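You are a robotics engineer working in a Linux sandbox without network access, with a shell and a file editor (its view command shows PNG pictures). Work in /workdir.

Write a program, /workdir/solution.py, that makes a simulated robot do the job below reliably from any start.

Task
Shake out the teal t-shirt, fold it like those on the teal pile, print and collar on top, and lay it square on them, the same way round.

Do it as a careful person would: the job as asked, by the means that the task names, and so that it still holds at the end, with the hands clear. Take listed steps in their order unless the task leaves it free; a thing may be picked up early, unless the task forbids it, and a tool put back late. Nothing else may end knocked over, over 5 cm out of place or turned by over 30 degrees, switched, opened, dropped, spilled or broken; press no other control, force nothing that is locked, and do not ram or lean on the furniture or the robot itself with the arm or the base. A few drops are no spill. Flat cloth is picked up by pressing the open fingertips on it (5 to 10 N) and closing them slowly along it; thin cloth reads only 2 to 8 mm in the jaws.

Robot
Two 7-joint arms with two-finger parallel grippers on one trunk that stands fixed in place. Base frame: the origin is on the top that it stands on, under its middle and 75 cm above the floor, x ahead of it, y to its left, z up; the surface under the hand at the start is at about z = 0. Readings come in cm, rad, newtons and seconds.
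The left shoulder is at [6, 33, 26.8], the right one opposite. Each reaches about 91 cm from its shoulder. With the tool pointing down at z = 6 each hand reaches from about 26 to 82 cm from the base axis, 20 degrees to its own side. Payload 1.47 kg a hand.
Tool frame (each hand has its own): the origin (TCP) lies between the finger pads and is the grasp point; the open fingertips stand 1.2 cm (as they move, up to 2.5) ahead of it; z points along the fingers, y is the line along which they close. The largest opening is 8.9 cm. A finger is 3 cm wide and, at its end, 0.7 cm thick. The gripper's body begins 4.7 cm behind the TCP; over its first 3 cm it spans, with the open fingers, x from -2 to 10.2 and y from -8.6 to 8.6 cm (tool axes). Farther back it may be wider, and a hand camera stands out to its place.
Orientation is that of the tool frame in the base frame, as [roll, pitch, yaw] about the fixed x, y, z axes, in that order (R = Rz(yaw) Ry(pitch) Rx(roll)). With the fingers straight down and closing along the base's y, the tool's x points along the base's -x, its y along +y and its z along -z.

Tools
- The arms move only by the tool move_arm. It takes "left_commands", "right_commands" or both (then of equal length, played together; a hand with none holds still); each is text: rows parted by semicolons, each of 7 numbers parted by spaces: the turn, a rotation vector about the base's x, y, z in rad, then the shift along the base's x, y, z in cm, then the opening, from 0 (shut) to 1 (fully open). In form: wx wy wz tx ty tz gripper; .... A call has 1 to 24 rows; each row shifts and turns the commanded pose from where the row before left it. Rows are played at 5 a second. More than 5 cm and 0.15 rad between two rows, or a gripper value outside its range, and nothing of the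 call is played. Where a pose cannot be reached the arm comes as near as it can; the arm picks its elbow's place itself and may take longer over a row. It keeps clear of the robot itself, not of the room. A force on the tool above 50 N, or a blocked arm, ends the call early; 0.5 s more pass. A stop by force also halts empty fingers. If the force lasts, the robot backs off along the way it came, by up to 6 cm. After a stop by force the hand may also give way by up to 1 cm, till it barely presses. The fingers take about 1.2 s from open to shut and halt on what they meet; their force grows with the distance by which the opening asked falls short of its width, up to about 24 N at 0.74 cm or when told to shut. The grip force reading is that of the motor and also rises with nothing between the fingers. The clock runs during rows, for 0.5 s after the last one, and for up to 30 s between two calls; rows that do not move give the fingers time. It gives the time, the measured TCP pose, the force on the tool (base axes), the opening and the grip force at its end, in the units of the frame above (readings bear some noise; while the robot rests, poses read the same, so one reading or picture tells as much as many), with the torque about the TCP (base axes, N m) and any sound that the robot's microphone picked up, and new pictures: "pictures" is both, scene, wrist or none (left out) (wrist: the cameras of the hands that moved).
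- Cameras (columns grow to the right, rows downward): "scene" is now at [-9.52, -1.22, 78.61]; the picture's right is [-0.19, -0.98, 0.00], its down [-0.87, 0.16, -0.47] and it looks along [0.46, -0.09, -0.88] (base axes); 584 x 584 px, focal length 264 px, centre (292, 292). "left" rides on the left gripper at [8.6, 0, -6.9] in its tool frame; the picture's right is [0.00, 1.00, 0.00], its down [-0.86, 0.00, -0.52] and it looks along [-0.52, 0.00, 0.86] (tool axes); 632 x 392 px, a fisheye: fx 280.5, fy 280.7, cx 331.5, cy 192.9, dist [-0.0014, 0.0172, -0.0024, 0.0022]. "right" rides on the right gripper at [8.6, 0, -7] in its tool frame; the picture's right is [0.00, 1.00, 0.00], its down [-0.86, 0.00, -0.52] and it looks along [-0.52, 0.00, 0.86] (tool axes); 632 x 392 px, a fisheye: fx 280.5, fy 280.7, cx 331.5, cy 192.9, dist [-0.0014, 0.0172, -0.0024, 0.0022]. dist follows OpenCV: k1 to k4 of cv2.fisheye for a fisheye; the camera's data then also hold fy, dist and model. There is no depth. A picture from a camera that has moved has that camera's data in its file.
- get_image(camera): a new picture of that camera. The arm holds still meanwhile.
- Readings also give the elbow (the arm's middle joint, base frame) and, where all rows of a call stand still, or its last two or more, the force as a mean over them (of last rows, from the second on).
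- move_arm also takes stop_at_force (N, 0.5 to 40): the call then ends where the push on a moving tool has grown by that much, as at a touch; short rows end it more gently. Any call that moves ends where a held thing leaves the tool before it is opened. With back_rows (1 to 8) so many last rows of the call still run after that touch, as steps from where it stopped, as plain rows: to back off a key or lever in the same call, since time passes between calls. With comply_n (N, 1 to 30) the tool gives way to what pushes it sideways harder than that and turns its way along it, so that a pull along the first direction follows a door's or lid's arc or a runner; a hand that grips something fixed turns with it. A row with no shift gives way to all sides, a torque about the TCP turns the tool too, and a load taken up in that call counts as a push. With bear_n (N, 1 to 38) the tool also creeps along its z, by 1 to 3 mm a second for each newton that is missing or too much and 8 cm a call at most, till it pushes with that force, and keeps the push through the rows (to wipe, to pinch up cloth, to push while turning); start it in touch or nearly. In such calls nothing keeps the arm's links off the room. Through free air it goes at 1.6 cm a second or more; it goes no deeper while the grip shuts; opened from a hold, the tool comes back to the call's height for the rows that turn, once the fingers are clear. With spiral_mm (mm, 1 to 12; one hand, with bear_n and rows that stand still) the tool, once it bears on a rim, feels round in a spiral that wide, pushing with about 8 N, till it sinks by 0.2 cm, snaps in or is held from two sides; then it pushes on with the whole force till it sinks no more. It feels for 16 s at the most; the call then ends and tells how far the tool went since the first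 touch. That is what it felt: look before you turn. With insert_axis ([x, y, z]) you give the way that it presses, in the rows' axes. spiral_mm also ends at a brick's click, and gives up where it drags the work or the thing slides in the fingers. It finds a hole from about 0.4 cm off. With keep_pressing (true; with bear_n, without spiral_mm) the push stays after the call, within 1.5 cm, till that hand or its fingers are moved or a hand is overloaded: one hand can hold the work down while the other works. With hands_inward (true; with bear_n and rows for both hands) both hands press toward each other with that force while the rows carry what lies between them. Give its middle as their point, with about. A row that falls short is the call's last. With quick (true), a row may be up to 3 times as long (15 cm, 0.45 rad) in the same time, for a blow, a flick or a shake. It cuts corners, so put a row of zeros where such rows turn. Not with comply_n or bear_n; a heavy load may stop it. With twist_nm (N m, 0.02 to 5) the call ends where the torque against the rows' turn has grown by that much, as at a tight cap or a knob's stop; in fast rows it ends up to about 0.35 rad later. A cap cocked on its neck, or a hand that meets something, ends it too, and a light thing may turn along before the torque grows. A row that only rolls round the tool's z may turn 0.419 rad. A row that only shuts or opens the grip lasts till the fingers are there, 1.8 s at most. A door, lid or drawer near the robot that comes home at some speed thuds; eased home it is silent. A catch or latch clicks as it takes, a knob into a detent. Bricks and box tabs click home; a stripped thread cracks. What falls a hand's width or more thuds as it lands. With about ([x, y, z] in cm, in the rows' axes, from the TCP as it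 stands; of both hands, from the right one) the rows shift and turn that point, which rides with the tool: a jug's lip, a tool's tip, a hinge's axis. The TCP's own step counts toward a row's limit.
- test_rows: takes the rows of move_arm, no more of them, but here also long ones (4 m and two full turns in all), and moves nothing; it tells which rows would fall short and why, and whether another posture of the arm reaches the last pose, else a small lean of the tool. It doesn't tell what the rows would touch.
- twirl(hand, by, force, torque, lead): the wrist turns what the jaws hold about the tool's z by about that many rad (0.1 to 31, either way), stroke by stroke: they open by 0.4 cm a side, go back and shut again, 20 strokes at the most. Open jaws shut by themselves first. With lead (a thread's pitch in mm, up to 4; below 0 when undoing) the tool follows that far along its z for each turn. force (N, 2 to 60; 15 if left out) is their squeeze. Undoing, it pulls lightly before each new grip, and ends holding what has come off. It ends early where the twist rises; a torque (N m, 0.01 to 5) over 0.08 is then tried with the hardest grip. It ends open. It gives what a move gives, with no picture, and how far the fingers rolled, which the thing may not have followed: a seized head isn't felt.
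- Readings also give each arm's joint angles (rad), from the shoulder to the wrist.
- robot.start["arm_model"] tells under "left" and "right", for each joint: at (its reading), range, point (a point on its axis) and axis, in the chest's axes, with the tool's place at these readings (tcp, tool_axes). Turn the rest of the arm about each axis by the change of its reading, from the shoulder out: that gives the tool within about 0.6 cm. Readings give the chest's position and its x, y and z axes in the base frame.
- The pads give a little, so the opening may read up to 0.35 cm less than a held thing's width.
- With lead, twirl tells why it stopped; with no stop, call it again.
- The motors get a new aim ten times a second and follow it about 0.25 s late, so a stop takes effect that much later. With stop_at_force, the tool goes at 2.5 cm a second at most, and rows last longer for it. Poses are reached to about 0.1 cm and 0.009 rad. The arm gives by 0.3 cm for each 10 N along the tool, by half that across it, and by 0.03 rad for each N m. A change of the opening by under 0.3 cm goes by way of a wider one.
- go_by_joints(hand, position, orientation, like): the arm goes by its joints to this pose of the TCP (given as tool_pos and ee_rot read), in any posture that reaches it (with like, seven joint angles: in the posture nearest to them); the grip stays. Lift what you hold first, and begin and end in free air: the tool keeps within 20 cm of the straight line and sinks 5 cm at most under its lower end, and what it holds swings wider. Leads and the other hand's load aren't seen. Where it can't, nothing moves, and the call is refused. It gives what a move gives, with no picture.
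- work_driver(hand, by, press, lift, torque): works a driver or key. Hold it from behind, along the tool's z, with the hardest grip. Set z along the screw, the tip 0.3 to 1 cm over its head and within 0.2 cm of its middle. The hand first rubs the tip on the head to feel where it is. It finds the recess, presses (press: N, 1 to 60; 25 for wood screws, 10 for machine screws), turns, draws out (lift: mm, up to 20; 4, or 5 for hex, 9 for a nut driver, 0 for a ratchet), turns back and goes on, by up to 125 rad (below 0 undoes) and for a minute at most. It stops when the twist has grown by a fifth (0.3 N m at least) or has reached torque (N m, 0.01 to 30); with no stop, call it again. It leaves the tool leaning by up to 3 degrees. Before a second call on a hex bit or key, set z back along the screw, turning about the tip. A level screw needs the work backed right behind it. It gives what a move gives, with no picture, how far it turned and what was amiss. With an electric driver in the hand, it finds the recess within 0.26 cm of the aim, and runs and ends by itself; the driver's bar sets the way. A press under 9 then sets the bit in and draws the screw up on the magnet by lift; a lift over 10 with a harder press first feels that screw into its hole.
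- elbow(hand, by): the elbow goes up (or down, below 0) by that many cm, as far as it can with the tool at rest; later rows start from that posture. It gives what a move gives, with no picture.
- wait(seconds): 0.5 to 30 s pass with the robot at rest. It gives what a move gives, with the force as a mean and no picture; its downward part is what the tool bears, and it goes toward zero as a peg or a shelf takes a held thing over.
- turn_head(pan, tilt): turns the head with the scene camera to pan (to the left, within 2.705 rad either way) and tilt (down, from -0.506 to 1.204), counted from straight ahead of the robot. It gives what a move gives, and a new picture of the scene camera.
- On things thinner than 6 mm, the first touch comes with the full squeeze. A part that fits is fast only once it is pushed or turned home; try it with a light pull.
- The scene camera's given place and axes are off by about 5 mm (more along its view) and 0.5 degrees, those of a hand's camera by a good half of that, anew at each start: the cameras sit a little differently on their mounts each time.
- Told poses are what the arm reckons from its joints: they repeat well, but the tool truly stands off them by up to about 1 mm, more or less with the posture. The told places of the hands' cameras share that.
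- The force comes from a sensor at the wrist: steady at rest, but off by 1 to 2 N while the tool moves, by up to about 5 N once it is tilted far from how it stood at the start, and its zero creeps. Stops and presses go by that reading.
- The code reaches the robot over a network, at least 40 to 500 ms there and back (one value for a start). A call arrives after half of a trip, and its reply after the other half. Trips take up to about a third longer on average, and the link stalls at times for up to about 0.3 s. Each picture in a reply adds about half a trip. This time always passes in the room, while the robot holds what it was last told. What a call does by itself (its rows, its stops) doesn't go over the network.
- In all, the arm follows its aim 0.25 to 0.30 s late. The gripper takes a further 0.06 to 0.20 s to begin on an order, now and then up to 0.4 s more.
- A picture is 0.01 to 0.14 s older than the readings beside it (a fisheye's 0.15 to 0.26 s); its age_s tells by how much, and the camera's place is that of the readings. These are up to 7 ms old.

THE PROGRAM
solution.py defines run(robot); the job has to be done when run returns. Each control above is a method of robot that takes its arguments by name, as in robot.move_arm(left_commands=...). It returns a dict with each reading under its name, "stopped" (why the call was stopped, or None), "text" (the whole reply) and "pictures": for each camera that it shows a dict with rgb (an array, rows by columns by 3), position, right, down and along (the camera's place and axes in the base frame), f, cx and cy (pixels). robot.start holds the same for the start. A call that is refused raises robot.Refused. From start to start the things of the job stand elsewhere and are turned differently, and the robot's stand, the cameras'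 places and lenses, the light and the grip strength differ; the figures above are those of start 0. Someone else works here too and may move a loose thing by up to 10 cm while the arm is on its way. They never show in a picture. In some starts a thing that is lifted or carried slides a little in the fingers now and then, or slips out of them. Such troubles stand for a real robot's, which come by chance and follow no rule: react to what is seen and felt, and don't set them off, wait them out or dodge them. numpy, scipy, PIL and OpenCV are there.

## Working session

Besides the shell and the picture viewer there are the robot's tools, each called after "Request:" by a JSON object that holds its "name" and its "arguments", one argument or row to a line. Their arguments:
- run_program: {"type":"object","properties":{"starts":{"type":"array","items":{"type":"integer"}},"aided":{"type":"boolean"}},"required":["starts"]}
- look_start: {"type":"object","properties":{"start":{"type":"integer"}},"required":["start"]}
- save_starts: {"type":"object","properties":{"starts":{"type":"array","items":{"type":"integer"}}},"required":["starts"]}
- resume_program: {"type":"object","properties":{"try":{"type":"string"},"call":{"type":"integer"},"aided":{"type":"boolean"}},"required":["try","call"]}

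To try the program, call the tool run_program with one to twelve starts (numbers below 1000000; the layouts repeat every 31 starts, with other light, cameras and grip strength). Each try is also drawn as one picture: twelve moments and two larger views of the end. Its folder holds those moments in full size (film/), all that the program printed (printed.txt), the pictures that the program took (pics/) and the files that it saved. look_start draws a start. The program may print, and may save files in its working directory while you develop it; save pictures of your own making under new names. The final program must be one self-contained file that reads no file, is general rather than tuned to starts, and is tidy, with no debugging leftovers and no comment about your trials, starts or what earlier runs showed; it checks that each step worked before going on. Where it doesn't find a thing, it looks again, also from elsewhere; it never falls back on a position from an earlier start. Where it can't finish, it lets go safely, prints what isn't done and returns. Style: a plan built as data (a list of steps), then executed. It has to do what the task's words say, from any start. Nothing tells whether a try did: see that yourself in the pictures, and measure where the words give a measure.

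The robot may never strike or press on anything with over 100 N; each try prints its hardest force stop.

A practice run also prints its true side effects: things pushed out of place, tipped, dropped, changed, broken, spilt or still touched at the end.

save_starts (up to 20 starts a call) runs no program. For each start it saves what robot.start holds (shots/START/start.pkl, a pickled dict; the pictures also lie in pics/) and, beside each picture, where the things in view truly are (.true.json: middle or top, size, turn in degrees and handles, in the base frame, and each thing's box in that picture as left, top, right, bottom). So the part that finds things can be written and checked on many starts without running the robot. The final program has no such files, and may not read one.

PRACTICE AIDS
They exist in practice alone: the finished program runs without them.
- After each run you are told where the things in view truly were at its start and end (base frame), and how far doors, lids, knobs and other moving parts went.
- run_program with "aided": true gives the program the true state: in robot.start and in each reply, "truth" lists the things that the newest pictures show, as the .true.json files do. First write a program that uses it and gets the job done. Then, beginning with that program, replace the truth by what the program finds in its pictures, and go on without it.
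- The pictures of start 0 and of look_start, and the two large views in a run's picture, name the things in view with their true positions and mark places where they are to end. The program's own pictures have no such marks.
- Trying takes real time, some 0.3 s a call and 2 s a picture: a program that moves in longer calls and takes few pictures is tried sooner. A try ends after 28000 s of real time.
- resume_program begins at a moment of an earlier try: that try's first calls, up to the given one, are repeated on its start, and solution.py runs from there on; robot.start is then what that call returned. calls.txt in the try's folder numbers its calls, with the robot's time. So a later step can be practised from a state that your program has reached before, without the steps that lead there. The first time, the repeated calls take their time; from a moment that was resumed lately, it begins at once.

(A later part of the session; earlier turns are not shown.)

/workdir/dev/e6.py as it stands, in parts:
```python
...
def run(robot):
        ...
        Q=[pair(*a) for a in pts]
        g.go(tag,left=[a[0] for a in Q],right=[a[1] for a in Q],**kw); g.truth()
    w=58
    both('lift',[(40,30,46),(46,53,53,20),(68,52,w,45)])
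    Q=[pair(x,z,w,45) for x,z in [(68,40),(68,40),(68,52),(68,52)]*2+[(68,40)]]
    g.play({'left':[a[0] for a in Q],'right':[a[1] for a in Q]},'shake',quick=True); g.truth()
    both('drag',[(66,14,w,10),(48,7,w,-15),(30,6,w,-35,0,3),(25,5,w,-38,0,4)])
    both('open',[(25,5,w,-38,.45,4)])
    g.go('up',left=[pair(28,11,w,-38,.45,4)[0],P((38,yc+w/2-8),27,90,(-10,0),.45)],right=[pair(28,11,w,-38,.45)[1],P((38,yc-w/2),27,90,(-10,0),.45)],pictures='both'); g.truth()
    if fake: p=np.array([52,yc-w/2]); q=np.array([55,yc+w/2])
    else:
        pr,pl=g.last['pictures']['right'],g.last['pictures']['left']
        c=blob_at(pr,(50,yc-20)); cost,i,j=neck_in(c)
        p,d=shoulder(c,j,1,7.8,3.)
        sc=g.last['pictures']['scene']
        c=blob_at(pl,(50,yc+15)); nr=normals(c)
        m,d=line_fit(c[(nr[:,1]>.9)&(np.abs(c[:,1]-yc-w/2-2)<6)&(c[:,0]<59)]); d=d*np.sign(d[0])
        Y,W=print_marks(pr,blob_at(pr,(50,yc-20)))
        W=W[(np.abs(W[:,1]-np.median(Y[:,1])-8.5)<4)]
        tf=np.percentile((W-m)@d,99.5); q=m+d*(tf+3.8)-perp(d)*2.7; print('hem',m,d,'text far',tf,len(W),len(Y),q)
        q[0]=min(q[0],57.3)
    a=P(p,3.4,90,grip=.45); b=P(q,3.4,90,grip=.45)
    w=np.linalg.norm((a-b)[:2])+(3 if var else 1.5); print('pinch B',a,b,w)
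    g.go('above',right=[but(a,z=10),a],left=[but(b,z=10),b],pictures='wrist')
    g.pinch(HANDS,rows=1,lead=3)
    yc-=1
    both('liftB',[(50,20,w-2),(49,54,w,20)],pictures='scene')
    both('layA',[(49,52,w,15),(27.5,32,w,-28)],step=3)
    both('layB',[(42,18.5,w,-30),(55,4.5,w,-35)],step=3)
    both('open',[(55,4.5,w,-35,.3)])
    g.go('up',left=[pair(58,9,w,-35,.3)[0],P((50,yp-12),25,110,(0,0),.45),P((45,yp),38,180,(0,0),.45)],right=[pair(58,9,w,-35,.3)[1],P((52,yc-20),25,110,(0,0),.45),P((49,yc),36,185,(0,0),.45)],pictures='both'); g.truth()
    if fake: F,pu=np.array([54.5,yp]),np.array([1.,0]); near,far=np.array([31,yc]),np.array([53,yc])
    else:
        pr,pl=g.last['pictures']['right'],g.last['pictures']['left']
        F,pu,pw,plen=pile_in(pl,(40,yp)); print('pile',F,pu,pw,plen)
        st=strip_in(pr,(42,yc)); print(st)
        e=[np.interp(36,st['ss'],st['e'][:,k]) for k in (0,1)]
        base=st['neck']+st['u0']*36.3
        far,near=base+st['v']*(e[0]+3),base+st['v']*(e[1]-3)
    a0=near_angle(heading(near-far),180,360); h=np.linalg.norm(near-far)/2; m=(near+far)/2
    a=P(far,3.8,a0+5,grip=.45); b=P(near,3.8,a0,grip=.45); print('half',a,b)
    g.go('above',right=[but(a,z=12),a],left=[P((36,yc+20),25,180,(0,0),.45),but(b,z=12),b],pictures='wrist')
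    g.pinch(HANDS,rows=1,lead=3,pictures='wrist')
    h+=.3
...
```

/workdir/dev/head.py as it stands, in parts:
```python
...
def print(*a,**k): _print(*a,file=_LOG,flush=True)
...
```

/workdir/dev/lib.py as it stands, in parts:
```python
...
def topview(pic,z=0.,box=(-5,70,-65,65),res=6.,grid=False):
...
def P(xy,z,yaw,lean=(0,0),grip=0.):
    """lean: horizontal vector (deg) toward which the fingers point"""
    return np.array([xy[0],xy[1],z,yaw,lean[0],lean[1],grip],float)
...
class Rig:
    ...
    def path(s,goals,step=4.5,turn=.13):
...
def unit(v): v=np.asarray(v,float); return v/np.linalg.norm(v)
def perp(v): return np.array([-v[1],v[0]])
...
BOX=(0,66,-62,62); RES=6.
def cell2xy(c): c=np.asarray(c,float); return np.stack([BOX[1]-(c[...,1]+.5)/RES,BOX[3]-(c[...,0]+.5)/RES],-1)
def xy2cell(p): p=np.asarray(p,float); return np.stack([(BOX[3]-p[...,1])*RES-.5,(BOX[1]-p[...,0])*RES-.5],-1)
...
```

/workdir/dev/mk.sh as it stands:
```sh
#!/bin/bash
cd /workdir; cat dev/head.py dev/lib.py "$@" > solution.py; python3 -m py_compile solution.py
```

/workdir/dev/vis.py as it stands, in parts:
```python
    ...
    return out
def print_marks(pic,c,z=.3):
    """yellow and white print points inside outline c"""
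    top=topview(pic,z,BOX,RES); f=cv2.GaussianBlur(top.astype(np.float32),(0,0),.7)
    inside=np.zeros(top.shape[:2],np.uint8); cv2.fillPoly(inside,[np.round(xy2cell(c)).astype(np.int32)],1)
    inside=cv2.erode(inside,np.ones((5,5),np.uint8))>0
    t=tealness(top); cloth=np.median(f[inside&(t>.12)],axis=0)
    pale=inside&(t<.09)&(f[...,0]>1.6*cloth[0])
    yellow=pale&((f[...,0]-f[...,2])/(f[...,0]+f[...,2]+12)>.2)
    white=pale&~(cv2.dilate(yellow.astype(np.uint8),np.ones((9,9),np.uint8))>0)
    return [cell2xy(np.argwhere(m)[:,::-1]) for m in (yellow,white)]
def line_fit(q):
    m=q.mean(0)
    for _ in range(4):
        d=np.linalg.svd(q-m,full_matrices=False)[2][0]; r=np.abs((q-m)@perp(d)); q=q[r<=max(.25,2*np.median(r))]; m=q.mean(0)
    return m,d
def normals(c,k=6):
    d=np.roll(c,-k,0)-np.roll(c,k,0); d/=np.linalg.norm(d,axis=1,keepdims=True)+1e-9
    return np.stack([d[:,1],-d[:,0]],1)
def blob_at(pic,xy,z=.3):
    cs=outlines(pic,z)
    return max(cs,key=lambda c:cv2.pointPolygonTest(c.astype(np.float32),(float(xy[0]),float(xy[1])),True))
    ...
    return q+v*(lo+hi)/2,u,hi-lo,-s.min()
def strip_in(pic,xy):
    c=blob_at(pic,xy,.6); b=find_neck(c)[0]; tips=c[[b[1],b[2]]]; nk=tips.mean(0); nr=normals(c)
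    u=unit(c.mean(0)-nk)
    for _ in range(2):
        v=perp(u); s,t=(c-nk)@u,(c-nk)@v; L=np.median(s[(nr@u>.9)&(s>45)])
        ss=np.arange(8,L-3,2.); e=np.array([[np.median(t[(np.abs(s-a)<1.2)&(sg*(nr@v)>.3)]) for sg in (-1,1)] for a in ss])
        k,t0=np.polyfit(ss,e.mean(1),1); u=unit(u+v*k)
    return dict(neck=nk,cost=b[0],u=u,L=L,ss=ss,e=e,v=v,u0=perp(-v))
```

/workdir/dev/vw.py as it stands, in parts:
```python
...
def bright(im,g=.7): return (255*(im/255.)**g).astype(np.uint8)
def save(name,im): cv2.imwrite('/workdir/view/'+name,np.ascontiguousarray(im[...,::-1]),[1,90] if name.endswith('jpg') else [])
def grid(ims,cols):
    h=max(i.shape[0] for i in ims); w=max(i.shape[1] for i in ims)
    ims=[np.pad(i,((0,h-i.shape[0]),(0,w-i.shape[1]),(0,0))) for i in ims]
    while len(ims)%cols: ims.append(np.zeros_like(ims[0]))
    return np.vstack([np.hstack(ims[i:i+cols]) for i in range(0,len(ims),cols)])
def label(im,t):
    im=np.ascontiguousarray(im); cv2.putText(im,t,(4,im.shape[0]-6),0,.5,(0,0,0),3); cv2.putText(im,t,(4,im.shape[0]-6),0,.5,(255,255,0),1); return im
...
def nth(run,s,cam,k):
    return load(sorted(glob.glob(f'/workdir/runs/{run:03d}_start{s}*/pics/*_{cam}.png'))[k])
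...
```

```bash
cd /workdir; python3 - <<'E'
s=open('dev/vis.py').read()
a=s.index('def print_marks'); b=s.index('def line_fit')
s=s[:a]+'''def logo_in(pic,c,z=.3):
    """yellow print points inside outline c"""
    f=cv2.GaussianBlur(topview(pic,z,BOX,RES).astype(np.float32),(0,0),.7)
    inside=np.zeros(f.shape[:2],np.uint8); cv2.fillConvexPoly(inside,cv2.convexHull(np.round(xy2cell(c)).astype(np.int32)),1)
    inside=cv2.erode(inside,np.ones((19,19),np.uint8))>0
    cloth=np.median(f[inside],axis=0)
    m=(inside&(f[...,0]>1.6*cloth[0])&(f[...,1]>cloth[1])&((f[...,1]-f[...,2])/(f[...,1]+f[...,2]+12)>.2)).astype(np.uint8)
    n,lab,st,_=cv2.connectedComponentsWithStats(cv2.dilate(m,np.ones((7,7),np.uint8)))
    if n<2: return np.zeros((0,2))
    return cell2xy(np.argwhere((lab==1+np.argmax(st[1:,4]))&(m>0))[:,::-1])
'''+s[b:]
a=s.index('def strip_in')
s=s[:a]+'''def strip_in(pic,xy):
    c=blob_at(pic,xy,.6); nr=normals(c); m=c.mean(0)
    u=np.linalg.svd(c-m,full_matrices=False)[2][0]; u=u*np.sign(u[1])
    for _ in range(2):
        v=perp(u); s,t=(c-m)@u,(c-m)@v
        ss=np.arange(s.min()+8,s.max()-4,2.); e=np.array([[t[np.abs(s-a)<1].min(),t[np.abs(s-a)<1].max()] for a in ss])
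        k,t0=np.polyfit(ss,e.mean(1),1); u0=u; u=unit(u+v*k)
    tips=np.array([c[sg*(t-t0)>3][np.argmin(s[sg*(t-t0)>3])] for sg in (-1,1)]); nk=tips.mean(0)
    L=np.median(s[(nr@u>.9)&(s>10)])-(nk-m)@u0
    return dict(neck=nk,tips=tips,u0=u0,v=v,L=L,ss=ss-(nk-m)@u0,e=e-(nk-m)@v)
'''
open('dev/vis.py','w').write(s)
s=open('dev/e6.py').read()
a=s.index("        Y,W=print_marks"); b=s.index("        q[0]=min")
s=s[:a]+'''        Y=logo_in(pr,blob_at(pr,(50,yc-20)))
        tf=np.percentile((Y-m)@d,99.7); q=m+d*(tf+5)-perp(d)*2.7; print('hem',m,d,'logo far',tf,len(Y),Y.mean(0),q)
'''+s[b:]
s=s.replace("P((38,yc-w/2),27,90,(-10,0),.45)","P((44,yc-w/2+3),37,90,(0,0),.45)").replace("P((38,yc+w/2-8),27,90,(-10,0),.45)","P((44,yc+w/2-3),30,90,(0,0),.45)").replace("print(st)","print(st['tips'],st['u0'],st['L'],st['ss'][::3],st['e'][::3].T)")
open('dev/e6.py','w').write(s)
E
python3 - <<'E'
import sys; sys.path.insert(0,'/workdir/dev')
from vw import *
exec(open('/workdir/dev/vis.py').read())
for s in (0,3,9,13):
    p=nth(9,s,'scene',-1); st=strip_in(p,(42,-10)); print(s,st['tips'].ravel(),st['u0'],st['L'],(st['e'][:,1]-st['e'][:,0])[::4])
    p=nth(9,s,'scene',3); c=blob_at(p,(50,-25)); Y=logo_in(p,c); print('  print',len(Y),Y.mean(0),Y.max(0))
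    p=nth(9,s,'right',3); c=blob_at(p,(50,-35)); Y=logo_in(p,c); print('  print hand',len(Y),Y.max(0) if len(Y) else 0)
E
dev/mk.sh dev/vis.py dev/e6.py; cd /tmp; python3 /workdir/dev/fake.py 0; tail -1 log.txt
```

```text
0 [ 50.1  -43.58  35.12 -45.72] [-0.01  1.  ] 67.52009403371781 [23.66 23.51 23.17 22.77 22.89 23.8  23.85 25.52]
  print 2582 [ 41.7  -22.27] [ 49.25 -17.25]
  print hand 1868 [ 48.92 -16.92]
3 [ 49.66 -48.19  34.39 -50.56] [-0.03  1.  ] 67.80048014691269 [23.67 23.83 23.43 22.14 22.87 23.83 24.21 26.46]
  print 1382 [ 40.71 -26.95] [ 47.42 -21.92]
  print hand 1237 [ 48.42 -21.25]
9 [ 49.79 -53.41  34.15 -56.04] [-0.01  1.  ] 67.53268403655869 [23.93 24.01 23.48 22.83 22.87 24.   24.19 25.99]
  print 2326 [ 40.79 -32.3 ] [ 47.75 -27.58]
  print hand 1808 [ 47.58 -26.75]
13 [ 48.52 -44.22  34.31 -45.41] [0.02 1.  ] 65.2375848142389 [24.37 24.21 23.55 23.01 22.65 22.72 22.23]
  print 2554 [ 41.71 -23.82] [ 48.92 -18.75]
  print hand 1844 [ 49.58 -17.92]
   !! left short 0.0 q7 2.41 q4 1.96
   !! right short 0.0 q7 2.75 q4 1.19
   !! left short 0.0 q7 2.56 q4 2.14
   !! right short 0.0 q7 2.79 q4 1.40
   !! left short 0.0 q7 2.52 q4 2.25
   !! right short 0.0 q7 2.75 q4 1.51
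[72.8/1] look: l[45. 42. 38.] w3.99 F[0. 0. 0.] e[ 4 32 56] q4 1.87 q7 -0.2 r[45.  7. 30.] w3.99 F[0. 0. 0.] e[ 15 -24  53] q4 1.48 q7 2.3 
```

Request:
{"name": "run_program", "arguments": {
  "starts": [0,3,9,13],
  "aided": true
}}

```text
start 0: the program crashed; ended at 89 s after 23 calls; force stops 0; side effects: studio tee is still touched; picture: runs/010_start0/film.png
truly, at the start (base frame, cm): teal t-shirt middle [28.2, -5.0, 2.1], its own corners (two of the hem, then the upper outer ends) [[20.6, -2.0, 0.2], [31.6, 18.3, 0.2], [49.4, -16.7, 1.8], [11.9, 2.9, 0.3]], the middle of its top edge [25.8, -26.5, 0.2], 40% lying open; folded teal t-shirt middle [36.6, 41.4, 2.9], turned 91.0 degrees; folded teal t-shirt middle [34.9, 40.9, 0.9], turned 89.0 degrees
truly, at the end (base frame, cm): teal t-shirt middle [19.9, 42.7, 25.1], its own corners (two of the hem, then the upper outer ends) [[20.4, 30.6, 9.6], [25.9, 58.3, 10.2], [20.9, 53.6, 11.4], [18.6, 40.8, 16.6]], the middle of its top edge [18.0, 38.4, 7.7], 9% lying open
Traceback (most recent call last):
  File "solution.py", line 311, in run
    both2('touch',[two(F-pu*36,41,a1,(0,max(ly,20)),ll)],pictures='both',step=2)
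    ~~~~~^^^^^^^^^^^^^^^^^^^^^^^^^^^^^^^^^^^^^^^^^^^^^^^^^^^^^^^^^^^^^^^^^^^^^^^
  File "solution.py", line 307, in both2
    g.go(tag,left=[a[0] for a in Q],right=[a[1] for a in Q],**kw); g.truth()
    ~~~~^^^^^^^^^^^^^^^^^^^^^^^^^^^^^^^^^^^^^^^^^^^^^^^^^^^^^^^^^
  File "solution.py", line 115, in go
    return s.play(s.path(goals,step,turn),tag,**kw)
           ~~~~~~^^^^^^^^^^^^^^^^^^^^^^^^^^^^^^^^^^
  File "solution.py", line 101, in play
    s.say(tag); print(off,s.last['text'][-600:]); raise Trouble(tag)
                                                  ^^^^^^^^^^^^^^^^^^
<run_path>.Trouble: touch

start 3: the program crashed; ended at 84 s after 23 calls; force stops 0; side effects: studio tee is still touched; picture: runs/010_start3/film.png
truly, at the start (base frame, cm): teal t-shirt middle [31.1, -9.8, 2.1], its own corners (two of the hem, then the upper outer ends) [[24.2, -5.3, 0.2], [39.1, 12.3, 0.2], [49.5, -25.6, 1.8], [16.7, 1.2, 0.3]], the middle of its top edge [24.4, -30.4, 0.2], 40% lying open; folded teal t-shirt middle [36.7, 36.4, 2.9], turned 91.0 degrees; folded teal t-shirt middle [34.9, 35.9, 0.9], turned 89.0 degrees; circuit card middle [26.9, -56.5, 4.0], turned 90.0 degrees
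truly, at the end (base frame, cm): teal t-shirt middle [19.5, 36.5, 23.2], its own corners (two of the hem, then the upper outer ends) [[25.5, 23.2, 6.8], [23.8, 51.9, 7.0], [19.2, 47.8, 11.3], [20.3, 26.6, 11.3]], the middle of its top edge [18.8, 32.6, 7.2], 11% lying open; folded teal t-shirt middle [36.7, 36.4, 2.9], turned 91.0 degrees
Traceback (most recent call last):
  File "solution.py", line 311, in run
    both2('touch',[two(F-pu*36,41,a1,(0,max(ly,20)),ll)],pictures='both',step=2)
    ~~~~~^^^^^^^^^^^^^^^^^^^^^^^^^^^^^^^^^^^^^^^^^^^^^^^^^^^^^^^^^^^^^^^^^^^^^^^
  File "solution.py", line 307, in both2
    g.go(tag,left=[a[0] for a in Q],right=[a[1] for a in Q],**kw); g.truth()
    ~~~~^^^^^^^^^^^^^^^^^^^^^^^^^^^^^^^^^^^^^^^^^^^^^^^^^^^^^^^^^
  File "solution.py", line 115, in go
    return s.play(s.path(goals,step,turn),tag,**kw)
           ~~~~~~^^^^^^^^^^^^^^^^^^^^^^^^^^^^^^^^^^
  File "solution.py", line 101, in play
    s.say(tag); print(off,s.last['text'][-600:]); raise Trouble(tag)
                                                  ^^^^^^^^^^^^^^^^^^
<run_path>.Trouble: touch

start 9: the program crashed; ended at 69 s after 21 calls; force stops 0; side effects: studio tee is still touched; picture: runs/010_start9/film.png
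truly, at the start (base frame, cm): teal t-shirt middle [30.5, -14.4, 2.1], its own corners (two of the hem, then the upper outer ends) [[22.6, -12.1, 0.2], [31.5, 9.1, 0.2], [52.8, -24.0, 1.8], [13.4, -8.1, 0.3]], the middle of its top edge [30.3, -36.1, 0.2], 40% lying open; folded teal t-shirt middle [36.6, 31.4, 2.9], turned 91.0 degrees; folded teal t-shirt middle [34.9, 30.9, 0.9], turned 89.0 degrees; circuit card middle [26.9, -61.5, 4.0], turned 90.0 degrees; microphone capsule middle [19.8, -61.5, 3.4], turned 90.0 degrees; parts rack middle [17.0, -61.5, 2.2], turned 90.0 degrees
truly, at the end (base frame, cm): teal t-shirt middle [41.2, -20.0, 8.4], its own corners (two of the hem, then the upper outer ends) [[47.6, -5.0, 0.8], [38.3, -5.1, 0.2], [42.8, -19.3, 0.1], [36.7, -22.0, 0.8]], the middle of its top edge [41.7, -37.7, 0.2], 28% lying open
Traceback (most recent call last):
  File "solution.py", line 308, in run
    both2('liftC',[two(m,46,a0)],pictures='both',step=3.5)
    ~~~~~^^^^^^^^^^^^^^^^^^^^^^^^^^^^^^^^^^^^^^^^^^^^^^^^^
  File "solution.py", line 307, in both2
    g.go(tag,left=[a[0] for a in Q],right=[a[1] for a in Q],**kw); g.truth()
    ~~~~^^^^^^^^^^^^^^^^^^^^^^^^^^^^^^^^^^^^^^^^^^^^^^^^^^^^^^^^^
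  File "solution.py", line 115, in go
    return s.play(s.path(goals,step,turn),tag,**kw)
           ~~~~~~^^^^^^^^^^^^^^^^^^^^^^^^^^^^^^^^^^
  File "solution.py", line 101, in play
    s.say(tag); print(off,s.last['text'][-600:]); raise Trouble(tag)
                                                  ^^^^^^^^^^^^^^^^^^
<run_path>.Trouble: liftC

start 13: the program crashed; ended at 14 s after 5 calls; force stops 1, the hardest at 61 N; side effects: none; picture: runs/010_start13/film.png
truly, at the start (base frame, cm): teal t-shirt middle [34.0, -0.6, 2.1], its own corners (two of the hem, then the upper outer ends) [[26.4, 2.7, 0.2], [38.3, 22.5, 0.2], [54.7, -13.2, 1.8], [18.0, 8.0, 0.3]], the middle of its top edge [30.7, -22.0, 0.2], 40% lying open; folded teal t-shirt middle [36.6, 41.4, 2.9], turned 91.0 degrees; folded teal t-shirt middle [34.9, 40.9, 0.9], turned 89.0 degrees
truly, at the end (base frame, cm): teal t-shirt middle [34.0, -0.6, 2.1], its own corners (two of the hem, then the upper outer ends) [[26.4, 2.7, 0.2], [38.3, 22.5, 0.2], [54.7, -13.2, 1.8], [18.0, 8.0, 0.3]], the middle of its top edge [30.7, -22.0, 0.2], 40% lying open; folded teal t-shirt middle [36.6, 41.4, 2.9], turned 91.0 degrees; folded teal t-shirt middle [34.9, 40.9, 0.9], turned 89.0 degrees
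Traceback (most recent call last):
  File "solution.py", line 255, in run
    g.go('above',right=[but(a,z=10),a],left=[but(b,z=10),b],pictures='wrist')
    ~~~~^^^^^^^^^^^^^^^^^^^^^^^^^^^^^^^^^^^^^^^^^^^^^^^^^^^^^^^^^^^^^^^^^^^^^
  File "solution.py", line 115, in go
    return s.play(s.path(goals,step,turn),tag,**kw)
           ~~~~~~^^^^^^^^^^^^^^^^^^^^^^^^^^^^^^^^^^
  File "solution.py", line 101, in play
    s.say(tag); print(off,s.last['text'][-600:]); raise Trouble(tag)
                                                  ^^^^^^^^^^^^^^^^^^
<run_path>.Trouble: above
```

```bash
cd /workdir; for s in 13 9; do echo == $s; tail -22 runs/010_start$s/log.txt | cut -c1-260; done; echo == 0; sed -n '/liftB/,$p' runs/010_start0/log.txt | cut -c1-260; grep -h "^hem\|^pinch B\|^pile" runs/010_start*/log.txt
```

```text
== 13
start 13
yp 39.866664342302236
[2.6/2] posture: l[37.9 18.  20. ] w8.87 F[-0.6  0.   0.7] e[ 6 33 57] q4 2.27 q7 -1.2 r[ 35.4 -16.8  35.2] w8.87 F[ 0.1 -0.3  0.2] e[  3 -44  54] q4 2.13 q7 -2.4 
[8.3/5] posture: l[37.9 18.  20. ] w8.87 F[-0.5  0.   0.7] e[ 6 33 57] q4 2.27 q7 -1.2 r[ 44.8 -24.   24. ] w8.87 F[0.2 0.  0. ] e[  4 -33  56] q4 2.26 q7 1.8 
neck [1.7, 4.4, 11.4] [17.64 54.25] [18.42 39.34]
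[ 18.22  29.2    3.4  112.74   0.     0.     0.45] [38.17 18.73  3.4  87.76  0.    0.    0.45]
[13.7/13] above: l[37.3 20.5 10.6] w4.72 F[-0.4 -0.3  0.5] e[ 6 38 56] q4 2.65 q7 -1.2 r[24.5 18.3 11.2] w4.68 F[-0.6 -1.1 -0.9] e[ 16 -20  52] q4 1.90 q7 2.8 STOP stopped in row 13 (left hand): the force on the tool passed its limit at 61 N (the readings are 
{'left': (np.float64(7.439979141860662), 0.08800140634073338), 'right': (np.float64(14.820437357404762), 0.18269202785207866)} r_force: 0.1
right_joint angles: [0.766, 0.419, 0.504, 1.901, -0.255, 0.871, 2.754]
right_elbow: [15.89, -19.99, 51.68]
left joints allow a turn about the tool's z of: [2.618, 0.0]
right joints allow a turn about the tool's z of: [0.349, -6.283]
chest position: [0.01, -0.01, 26.81]
chest axes: [[1.0, 0.0, 0.0], [0.0, 1.0, 0.0], [0.0, 0.0, 1.0]]
head pan, tilt: [-0.077, 1.012]
stops so far: 1, the hardest at 61 N
stopped in row 13 (left hand): the force on the tool passed its limit at 61 N (the readings are from after the stop) (hand on the other arm); the commanded pose is now the measured one
== 9
pile [54.39 32.47] [1.   0.04] 26.801302906360878 34.06826912722944
[[ 50.53 -54.87]
 [ 35.5  -56.19]] [-0.02  1.  ] 68.27355843230984 [ 7.46 13.46 19.46 25.46 31.46 37.46 43.46 49.46 55.46 61.46] [[-12.87 -12.93 -12.68 -12.66 -12.77 -12.7  -12.78 -12.73 -12.83 -12.92]
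 [ 14.32  14.69  14.98  15.19  15.25  15.28  15.24  15.14  14.87  14.61]]
half [ 52.2  -19.08   3.8  185.94   0.     0.     0.45] [ 30.2  -19.44   3.8  180.94   0.     0.     0.45]
[63.3/458] above: l[ 30.3 -19.4   3.8] w4.05 F[-0.1 -0.3  0.2] e[20 16 47] q4 1.76 q7 1.3 r[ 52.2 -19.1   3.8] w4.05 F[-0.1  0.2 -0.4] e[ 21 -31  52] q4 2.19 q7 0.3 
[66.2/488] pinch: l[ 30.2 -19.6   3. ] w0.76 F[0.8 0.  6.6] e[20 16 47] q4 1.77 q7 1.4 r[ 52.4 -19.    3. ] w0.69 F[-1.5 -0.3  7.4] e[ 22 -31  52] q4 2.19 q7 0.3 
[68.9/525] liftC: l[ 30.  -19.4  24.2] w0.71 F[ 0.2  0.  -0.2] e[15 20 52] q4 1.52 q7 1.3 r[ 52.3 -19.1  25.8] w0.69 F[ 0.1 -0.2 -0.7] e[ 12 -31  56] q4 1.92 q7 0.2 
{'left': (np.float64(21.810304807273084), 0.010257986808356705), 'right': (np.float64(20.241476599201746), 0.007956719208744988)} ld meet the other arm; short by 1.5 cm and 0.0 rad)
right_tool_pos: [52.26, -19.12, 25.76]
right_ee_rot: [3.135, 0.003, 0.107]
right_force: [0.1, -0.2, -0.7]
right_moment: [0.03, 0.03, -0.03]
right_width: 0.69
right_gripper_force: 18.4
right_joint angles: [0.021, 0.031, 0.278, 1.92, -0.016, 1.196, 0.197]
right_elbow: [11.89, -31.38, 55.9]
left joints allow a turn about the tool's z of: [4.712, -1.92]
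right joints allow a turn about the tool's z of: [2.793, -3.142]
chest position: [0.01, 0.01, 26.78]
chest axes: [[1.0, 0.0, 0.0], [0.0, 1.0, 0.0], [0.0, 0.0, 1.0]]
head pan, tilt: [-0.386, 1.063]
== 0
[50.6/333] liftB: l[48.9 21.1 53.5] w0.41 F[ 0.5 -0.7 -0.7] e[ 5 32 56] q4 1.48 q7 -1.3 r[ 48.9 -39.   53.6] w0.52 F[ 0.2  0.5 -1. ] e[  4 -32  56] q4 1.51 q7 1.4 
   truth own_corners [[50.8, 24.0, 45.1], [46.6, 21.5, 13.8], [47.2, -30.8, 4.3], [53.0, -30.7, 30.1]] neck [49.2, -43.5, 39.1] lies_open 0.12 top_z 52.5
[54.0/363] layA: l[27.4 21.  32. ] w0.36 F[-0.1 -0.5 -0.9] e[-1 34 56] q4 2.16 q7 -1.3 r[ 27.5 -39.   32.1] w0.36 F[ 0.1  1.3 -0.4] e[ -2 -31  55] q4 2.20 q7 1.4 
   truth own_corners [[26.7, 23.9, 23.5], [34.4, 21.7, 0.2], [45.6, -30.4, 0.3], [28.5, -30.9, 8.4]] neck [26.6, -43.5, 18.4] lies_open 0.28 top_z 31.1
[57.6/397] layB: l[55.  21.1  4.6] w0.36 F[-0.5  0.  -0.3] e[31 29 42] q4 1.32 q7 -1.4 r[ 55.  -39.    4.4] w0.36 F[ 0.1  0.2 -0.2] e[ 31 -36  43] q4 1.38 q7 1.5 
   truth own_corners [[48.4, 23.9, 1.2], [35.9, 21.7, 0.2], [46.2, -30.4, 0.1], [34.6, -30.6, 0.9]] neck [41.8, -43.8, 0.6] lies_open 0.53 top_z 3.8
[59.2/411] open: l[55.  21.   4.5] w2.67 F[-0.1  0.2 -0.5] e[31 29 42] q4 1.32 q7 -1.4 r[ 54.9 -39.    4.5] w2.65 F[0.4 0.6 0.1] e[ 31 -36  43] q4 1.39 q7 1.5 
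   truth own_corners [[48.1, 23.8, 1.3], [35.9, 21.7, 0.2], [46.2, -30.4, 0.1], [34.5, -30.6, 0.9]] neck [41.7, -43.8, 0.2] lies_open 0.54 top_z 2.7
[63.9/425] up: l[45.  42.1 38. ] w4.00 F[-0.1  0.2 -0.4] e[ 4 33 56] q4 1.87 q7 -0.2 r[49.  -8.9 36.1] w3.96 F[0.3 0.  0.3] e[ 12 -30  56] q4 1.60 q7 0.4 
   truth own_corners [[48.1, 23.8, 1.3], [35.9, 21.7, 0.2], [46.2, -30.4, 0.1], [34.5, -30.6, 0.9]] neck [41.7, -43.8, 0.2] lies_open 0.54 top_z 2.7
pile [53.72 42.13] [1.   0.02] 26.014278709793142 33.429669420774545
[[ 49.87 -44.18]
 [ 34.53 -45.74]] [-0.01  1.  ] 67.93527283662203 [ 7.26 13.26 19.26 25.26 31.26 37.26 43.26 49.26 55.26 61.26] [[-12.09 -12.13 -12.15 -12.02 -12.22 -12.25 -12.28 -12.31 -12.35 -12.21]
 [ 14.75  15.04  15.52  15.81  15.79  15.92  15.89  15.7   15.5   15.13]]
half [ 51.25  -8.61   3.8  185.3    0.     0.     0.45] [ 29.09  -8.73   3.8  180.3    0.     0.     0.45]
[69.2/444] above: l[29.2 -8.7  3.8] w4.00 F[-0.2 -0.1 -0.1] e[19 24 52] q4 2.20 q7 1.4 r[51.3 -8.7  3.8] w3.96 F[0.2 0.3 0.2] e[ 23 -28  51] q4 2.06 q7 0.6 
[75.9/511] pinch: l[29.1 -8.8  2.9] w0.28 F[0.  0.6 6.7] e[20 23 51] q4 2.20 q7 1.4 r[51.4 -8.5  3. ] w0.60 F[ 0.3 -0.9  7. ] e[ 23 -28  51] q4 2.06 q7 0.6 
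[80.5/558] liftC: l[28.6 -8.7 45.7] w0.24 F[ 0.1  0.2 -1. ] e[12 27 55] q4 1.25 q7 1.1 r[51.4 -8.8 45.5] w0.60 F[ 0.2  0.1 -0.7] e[ 19 -28  53] q4 1.00 q7 0.5 
   truth own_corners [[50.9, -7.4, 11.0], [22.5, -3.8, 11.9], [29.4, -8.4, 13.2], [40.9, -9.6, 17.9]] neck [41.9, -11.0, 8.9] lies_open 0.09 top_z 44.7
[86.5/656] carry: l[20.5 52.7 46. ] w0.28 F[ 0.3  0.  -0.8] e[-12  45  47] q4 1.87 q7 -1.7 r[20.9 30.  45.9] w0.48 F[ 0.1  0.1 -0.9] e[ 12 -21  53] q4 1.19 q7 2.8 
   truth own_corners [[18.9, 31.9, 11.7], [24.3, 60.4, 12.3], [20.0, 52.9, 13.3], [17.0, 41.3, 19.0]] neck [15.9, 38.9, 10.0] lies_open 0.09 top_z 46.0
[89.0/702] touch: l[20.6 52.7 44.1] w0.28 F[-0.1 -0.1 -0.9] e[-13  46  46] q4 1.94 q7 -1.6 r[19.8 29.8 44. ] w0.48 F[ 0.3  0.1 -0.8] e[ 11 -22  54] q4 1.31 q7 2.8 STOP stopped in row 3 (left hand): the arm was blocked (upper arm on something outside); the comm
{'left': (np.float64(4.4071109717251336), 0.006059195105030785), 'right': (np.float64(3.5006307002943813), 0.005576388588927099)} oint angles: [0.941, 0.264, 0.463, 1.314, -0.016, 1.107, 2.826]
right_elbow: [11.29, -21.82, 53.9]
left joints allow a turn about the tool's z of: [2.269, -5.76]
right joints allow a turn about the tool's z of: [0.175, -6.283]
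the left upper arm leant on something, up to 44 N
chest position: [-0.0, 0.01, 26.79]
chest axes: [[1.0, 0.0, 0.0], [0.0, 1.0, 0.0], [0.0, 0.0, 1.0]]
head pan, tilt: [-0.187, 1.082]
hardest press of base, trunk or arm so far: 43 N
stops so far: 1
stopped in row 3 (left hand): the arm was blocked (upper arm on something outside); the commanded pose is now the measured one
hem [39.53 23.51] [ 1.   -0.04] logo far 11.556857417568015 2735 [ 41.82 -21.54] [55.97 20.15]
pinch B [ 50.72 -38.15   3.4   90.     0.     0.     0.45] [55.97 20.15  3.4  90.    0.    0.    0.45] 60.03651557157056
pile [53.72 42.13] [1.   0.02] 26.014278709793142 33.429669420774545
hem [38.99 19.38] [ 1.   -0.04] logo far 12.612741275177642 1888 [ 42.6  -25.53] [56.48 15.97]
pinch B [ 51.23 -42.68   3.4   90.     0.     0.     0.45] [56.48 15.97  3.4  90.    0.    0.    0.45] 61.887260462698016
pile [54.67 37.26] [1.   0.02] 26.9879534529911 34.59400740151572
hem [39.62 13.06] [ 1.   -0.04] logo far 11.161304642977376 2737 [ 41.45 -32.32] [55.67  9.77]
pinch B [ 50.59 -49.31   3.4   90.     0.     0.     0.45] [55.67  9.77  3.4  90.    0.    0.    0.45] 60.800875349047935
pile [54.39 32.47] [1.   0.04] 26.801302906360878 34.06826912722944
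```

```bash
cd /workdir; tail -12 runs/010_start3/log.txt | cut -c1-250 | head -3;  grep -A3 "^pile" runs/010_start3/log.txt; python3 - <<'E'
import sys; sys.path.insert(0,'/workdir/dev')
from vw import *
ims=[]
for s in (0,3,9):
    ims.append(label(bright(topview(nth(10,s,'scene',3),.3,(14,64,-62,60),5,grid=True)),f'{s} scene'))
    ims.append(label(bright(topview(nth(10,s,'right',5),.6,(14,64,-62,60),5,grid=True)),f'{s} right'))
save('v.jpg',grid(ims,2))
ims=[]
for s in (0,3):
    for n in (-3,-2,-1):
        ims.append(label(bright(nth(10,s,'scene',n)['rgb'][20:420,0:460]),f'{s} {n}'))
save('v2.jpg',grid(ims,3))
E
```

```text
[83.4/655] touch: l[19.7 48.1 42.7] w0.32 F[ 0.  -0.1 -0.7] e[-12  51  41] q4 1.97 q7 -1.4 r[20.1 24.6 42.7] w0.32 F[ 0.1  0.1 -0.9] e[ 10 -24  55] q4 1.39 q7 2.8 STOP stopped in row 3 (left hand): the arm was blocked (upper arm on something outside)
{'left': (np.float64(2.131458691070368), 0.006370882435658191), 'right': (np.float64(2.06647849249689), 0.003528640500201666)} _joint angles: [0.958, 0.173, 0.387, 1.388, 0.021, 1.255, 2.791]
right_elbow: [10.0, -23.81, 54.81]
pile [54.67 37.26] [1.   0.02] 26.9879534529911 34.59400740151572
[[ 49.43 -49.9 ]
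 [ 33.74 -51.08]] [0.02 1.  ] 68.94274300108447 [ 7.28 13.28 19.28 25.28 31.28 37.28 43.28 49.28 55.28 61.28] [[-13.2  -13.43 -13.31 -13.25 -13.48 -13.55 -13.6  -13.51 -13.56 -13.47]
 [ 14.46  14.37  15.02  15.28  15.38  15.32  15.24  15.08  14.93  14.7 ]]
```

View /workdir/view/v.jpg

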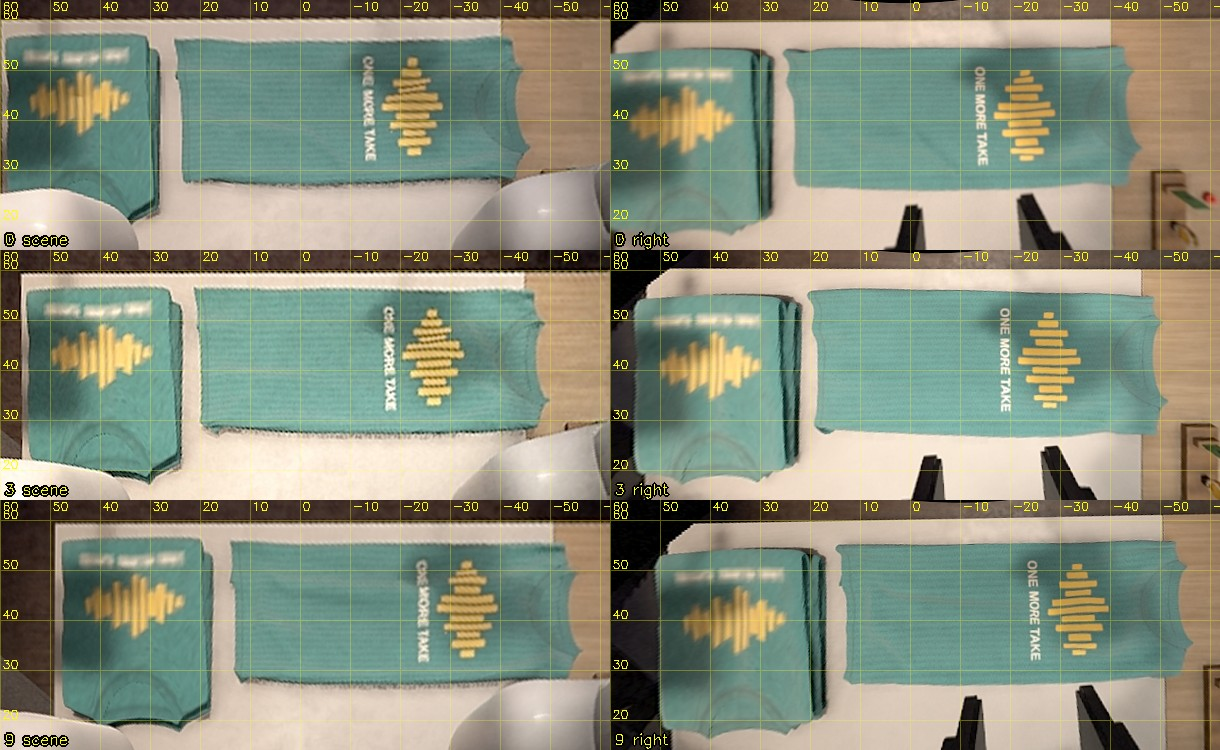

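View /workdir/view/v2.jpg

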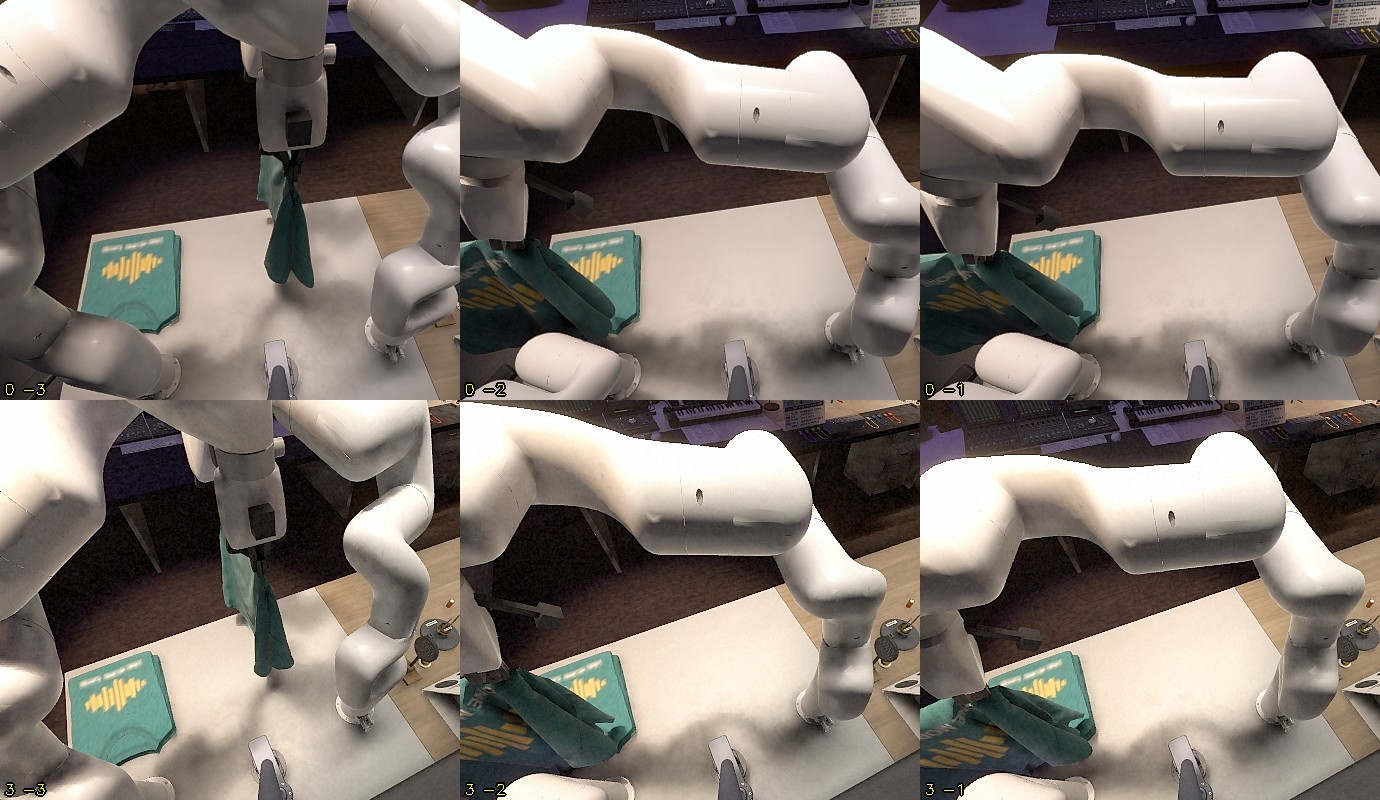

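```bash
cd /workdir; for s in 0 3 9; do grep "pinch:\|liftC\|carry\|touch" runs/010_start$s/log.txt | sed -E 's/F\[[^]]*\]//g; s/q4 [0-9.]+ q7 [-0-9.]+//g' | cut -c1-170; done;  grep -A1 "liftC\|carry\| up:" runs/010_start3/log.txt | grep truth; python3 - <<'E'
import sys; sys.path.insert(0,'/workdir/dev')
from vw import *
ims=[]
for s in (0,3):
  for k in (-4,-3,-2):
    for n in ('left','right'):
        ims.append(label(cv2.resize(bright(nth(10,s,n,k)['rgb']),None,fx=.62,fy=.62,interpolation=cv2.INTER_AREA),f'{s} {n} {k}'))
ims=[ims[i] for i in (0,1,6,7,2,3,8,9,4,5,10,11)]
save('v.jpg',grid(ims,4))
E
```

```text
[17.9/81] pinch: l[31.6 14.3  2.7] w0.32  e[ 9 30 56]  r[ 44.  -26.8   2.8] w0.41  e[ 15 -33  55]  
[47.1/296] pinch: l[56.2 20.1  2.7] w0.43  e[24 30 51]  r[ 50.9 -38.2   2.7] w0.56  e[ 20 -35  53]  
[75.9/511] pinch: l[29.1 -8.8  2.9] w0.28  e[20 23 51]  r[51.4 -8.5  3. ] w0.60  e[ 23 -28  51]  
[80.5/558] liftC: l[28.6 -8.7 45.7] w0.24  e[12 27 55]  r[51.4 -8.8 45.5] w0.60  e[ 19 -28  53]  
[86.5/656] carry: l[20.5 52.7 46. ] w0.28  e[-12  45  47]  r[20.9 30.  45.9] w0.48  e[ 12 -21  53]  
[89.0/702] touch: l[20.6 52.7 44.1] w0.28  e[-13  46  46]  r[19.8 29.8 44. ] w0.48  e[ 11 -22  54]  STOP stopped in row 3 (left hand): the arm was blocked (upper arm on s
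[17.7/82] pinch: l[38.7  8.5  2.7] w0.32  e[15 26 55]  r[ 41.7 -34.4   2.7] w0.52  e[ 13 -34  56]  
[43.3/274] pinch: l[56.7 15.9  2.7] w0.40  e[24 27 50]  r[ 51.5 -42.7   2.7] w0.36  e[ 20 -35  53]  
[71.5/544] pinch: l[ 29.9 -14.1   2.9] w0.44  e[20 20 50]  r[ 53.  -14.4   3. ] w0.32  e[ 22 -28  51]  
[75.1/585] liftC: l[ 29.4 -13.8  45.6] w0.32  e[15 21 52]  r[ 52.9 -14.4  45.4] w0.32  e[ 17 -29  54]  
[80.8/635] carry: l[21.4 48.5 46. ] w0.32  e[-11  49  45]  r[22.  24.9 46.1] w0.32  e[ 11 -22  54]  
[83.4/655] touch: l[19.7 48.1 42.7] w0.32  e[-12  51  41]  r[20.1 24.6 42.7] w0.32  e[ 10 -24  55]  STOP stopped in row 3 (left hand): the arm was blocked (upper arm on s
[14.3/90] pinch: l[32.1  5.2  2.7] w0.21  e[12 26 55]  r[ 48.2 -34.8   2.8] w0.48  e[ 18 -36  54]  
[42.1/315] pinch: l[55.8  9.6  2.7] w0.48  e[24 25 49]  r[ 50.8 -49.4   2.8] w0.37  e[ 20 -38  52]  
[66.2/488] pinch: l[ 30.2 -19.6   3. ] w0.76  e[20 16 47]  r[ 52.4 -19.    3. ] w0.69  e[ 22 -31  52]  
[68.9/525] liftC: l[ 30.  -19.4  24.2] w0.71  e[15 20 52]  r[ 52.3 -19.1  25.8] w0.69  e[ 12 -31  56]  
   truth own_corners [[60.8, 18.4, -4.3], [18.9, 20.1, 0.6], [38.8, -31.8, 1.1], [62.2, -36.3, -14.3]] neck [37.6, -45.5, 0.2] lies_open 0.75 top_z 1.9
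   truth own_corners [[48.3, 18.9, 1.4], [35.5, 17.1, 0.2], [46.5, -33.7, 0.1], [35.2, -34.0, 0.7]] neck [41.6, -48.0, 0.2] lies_open 0.54 top_z 2.6
   truth own_corners [[57.2, -11.8, 9.5], [24.5, -11.0, 10.1], [30.9, -14.5, 14.6], [51.1, -14.0, 14.0]] neck [43.2, -15.8, 9.9] lies_open 0.11 top_z 44.5
   truth own_corners [[23.7, 24.9, 9.8], [24.6, 51.9, 10.3], [20.0, 46.9, 14.7], [20.7, 28.9, 14.9]] neck [19.7, 34.0, 10.8] lies_open 0.11 top_z 45.7
```

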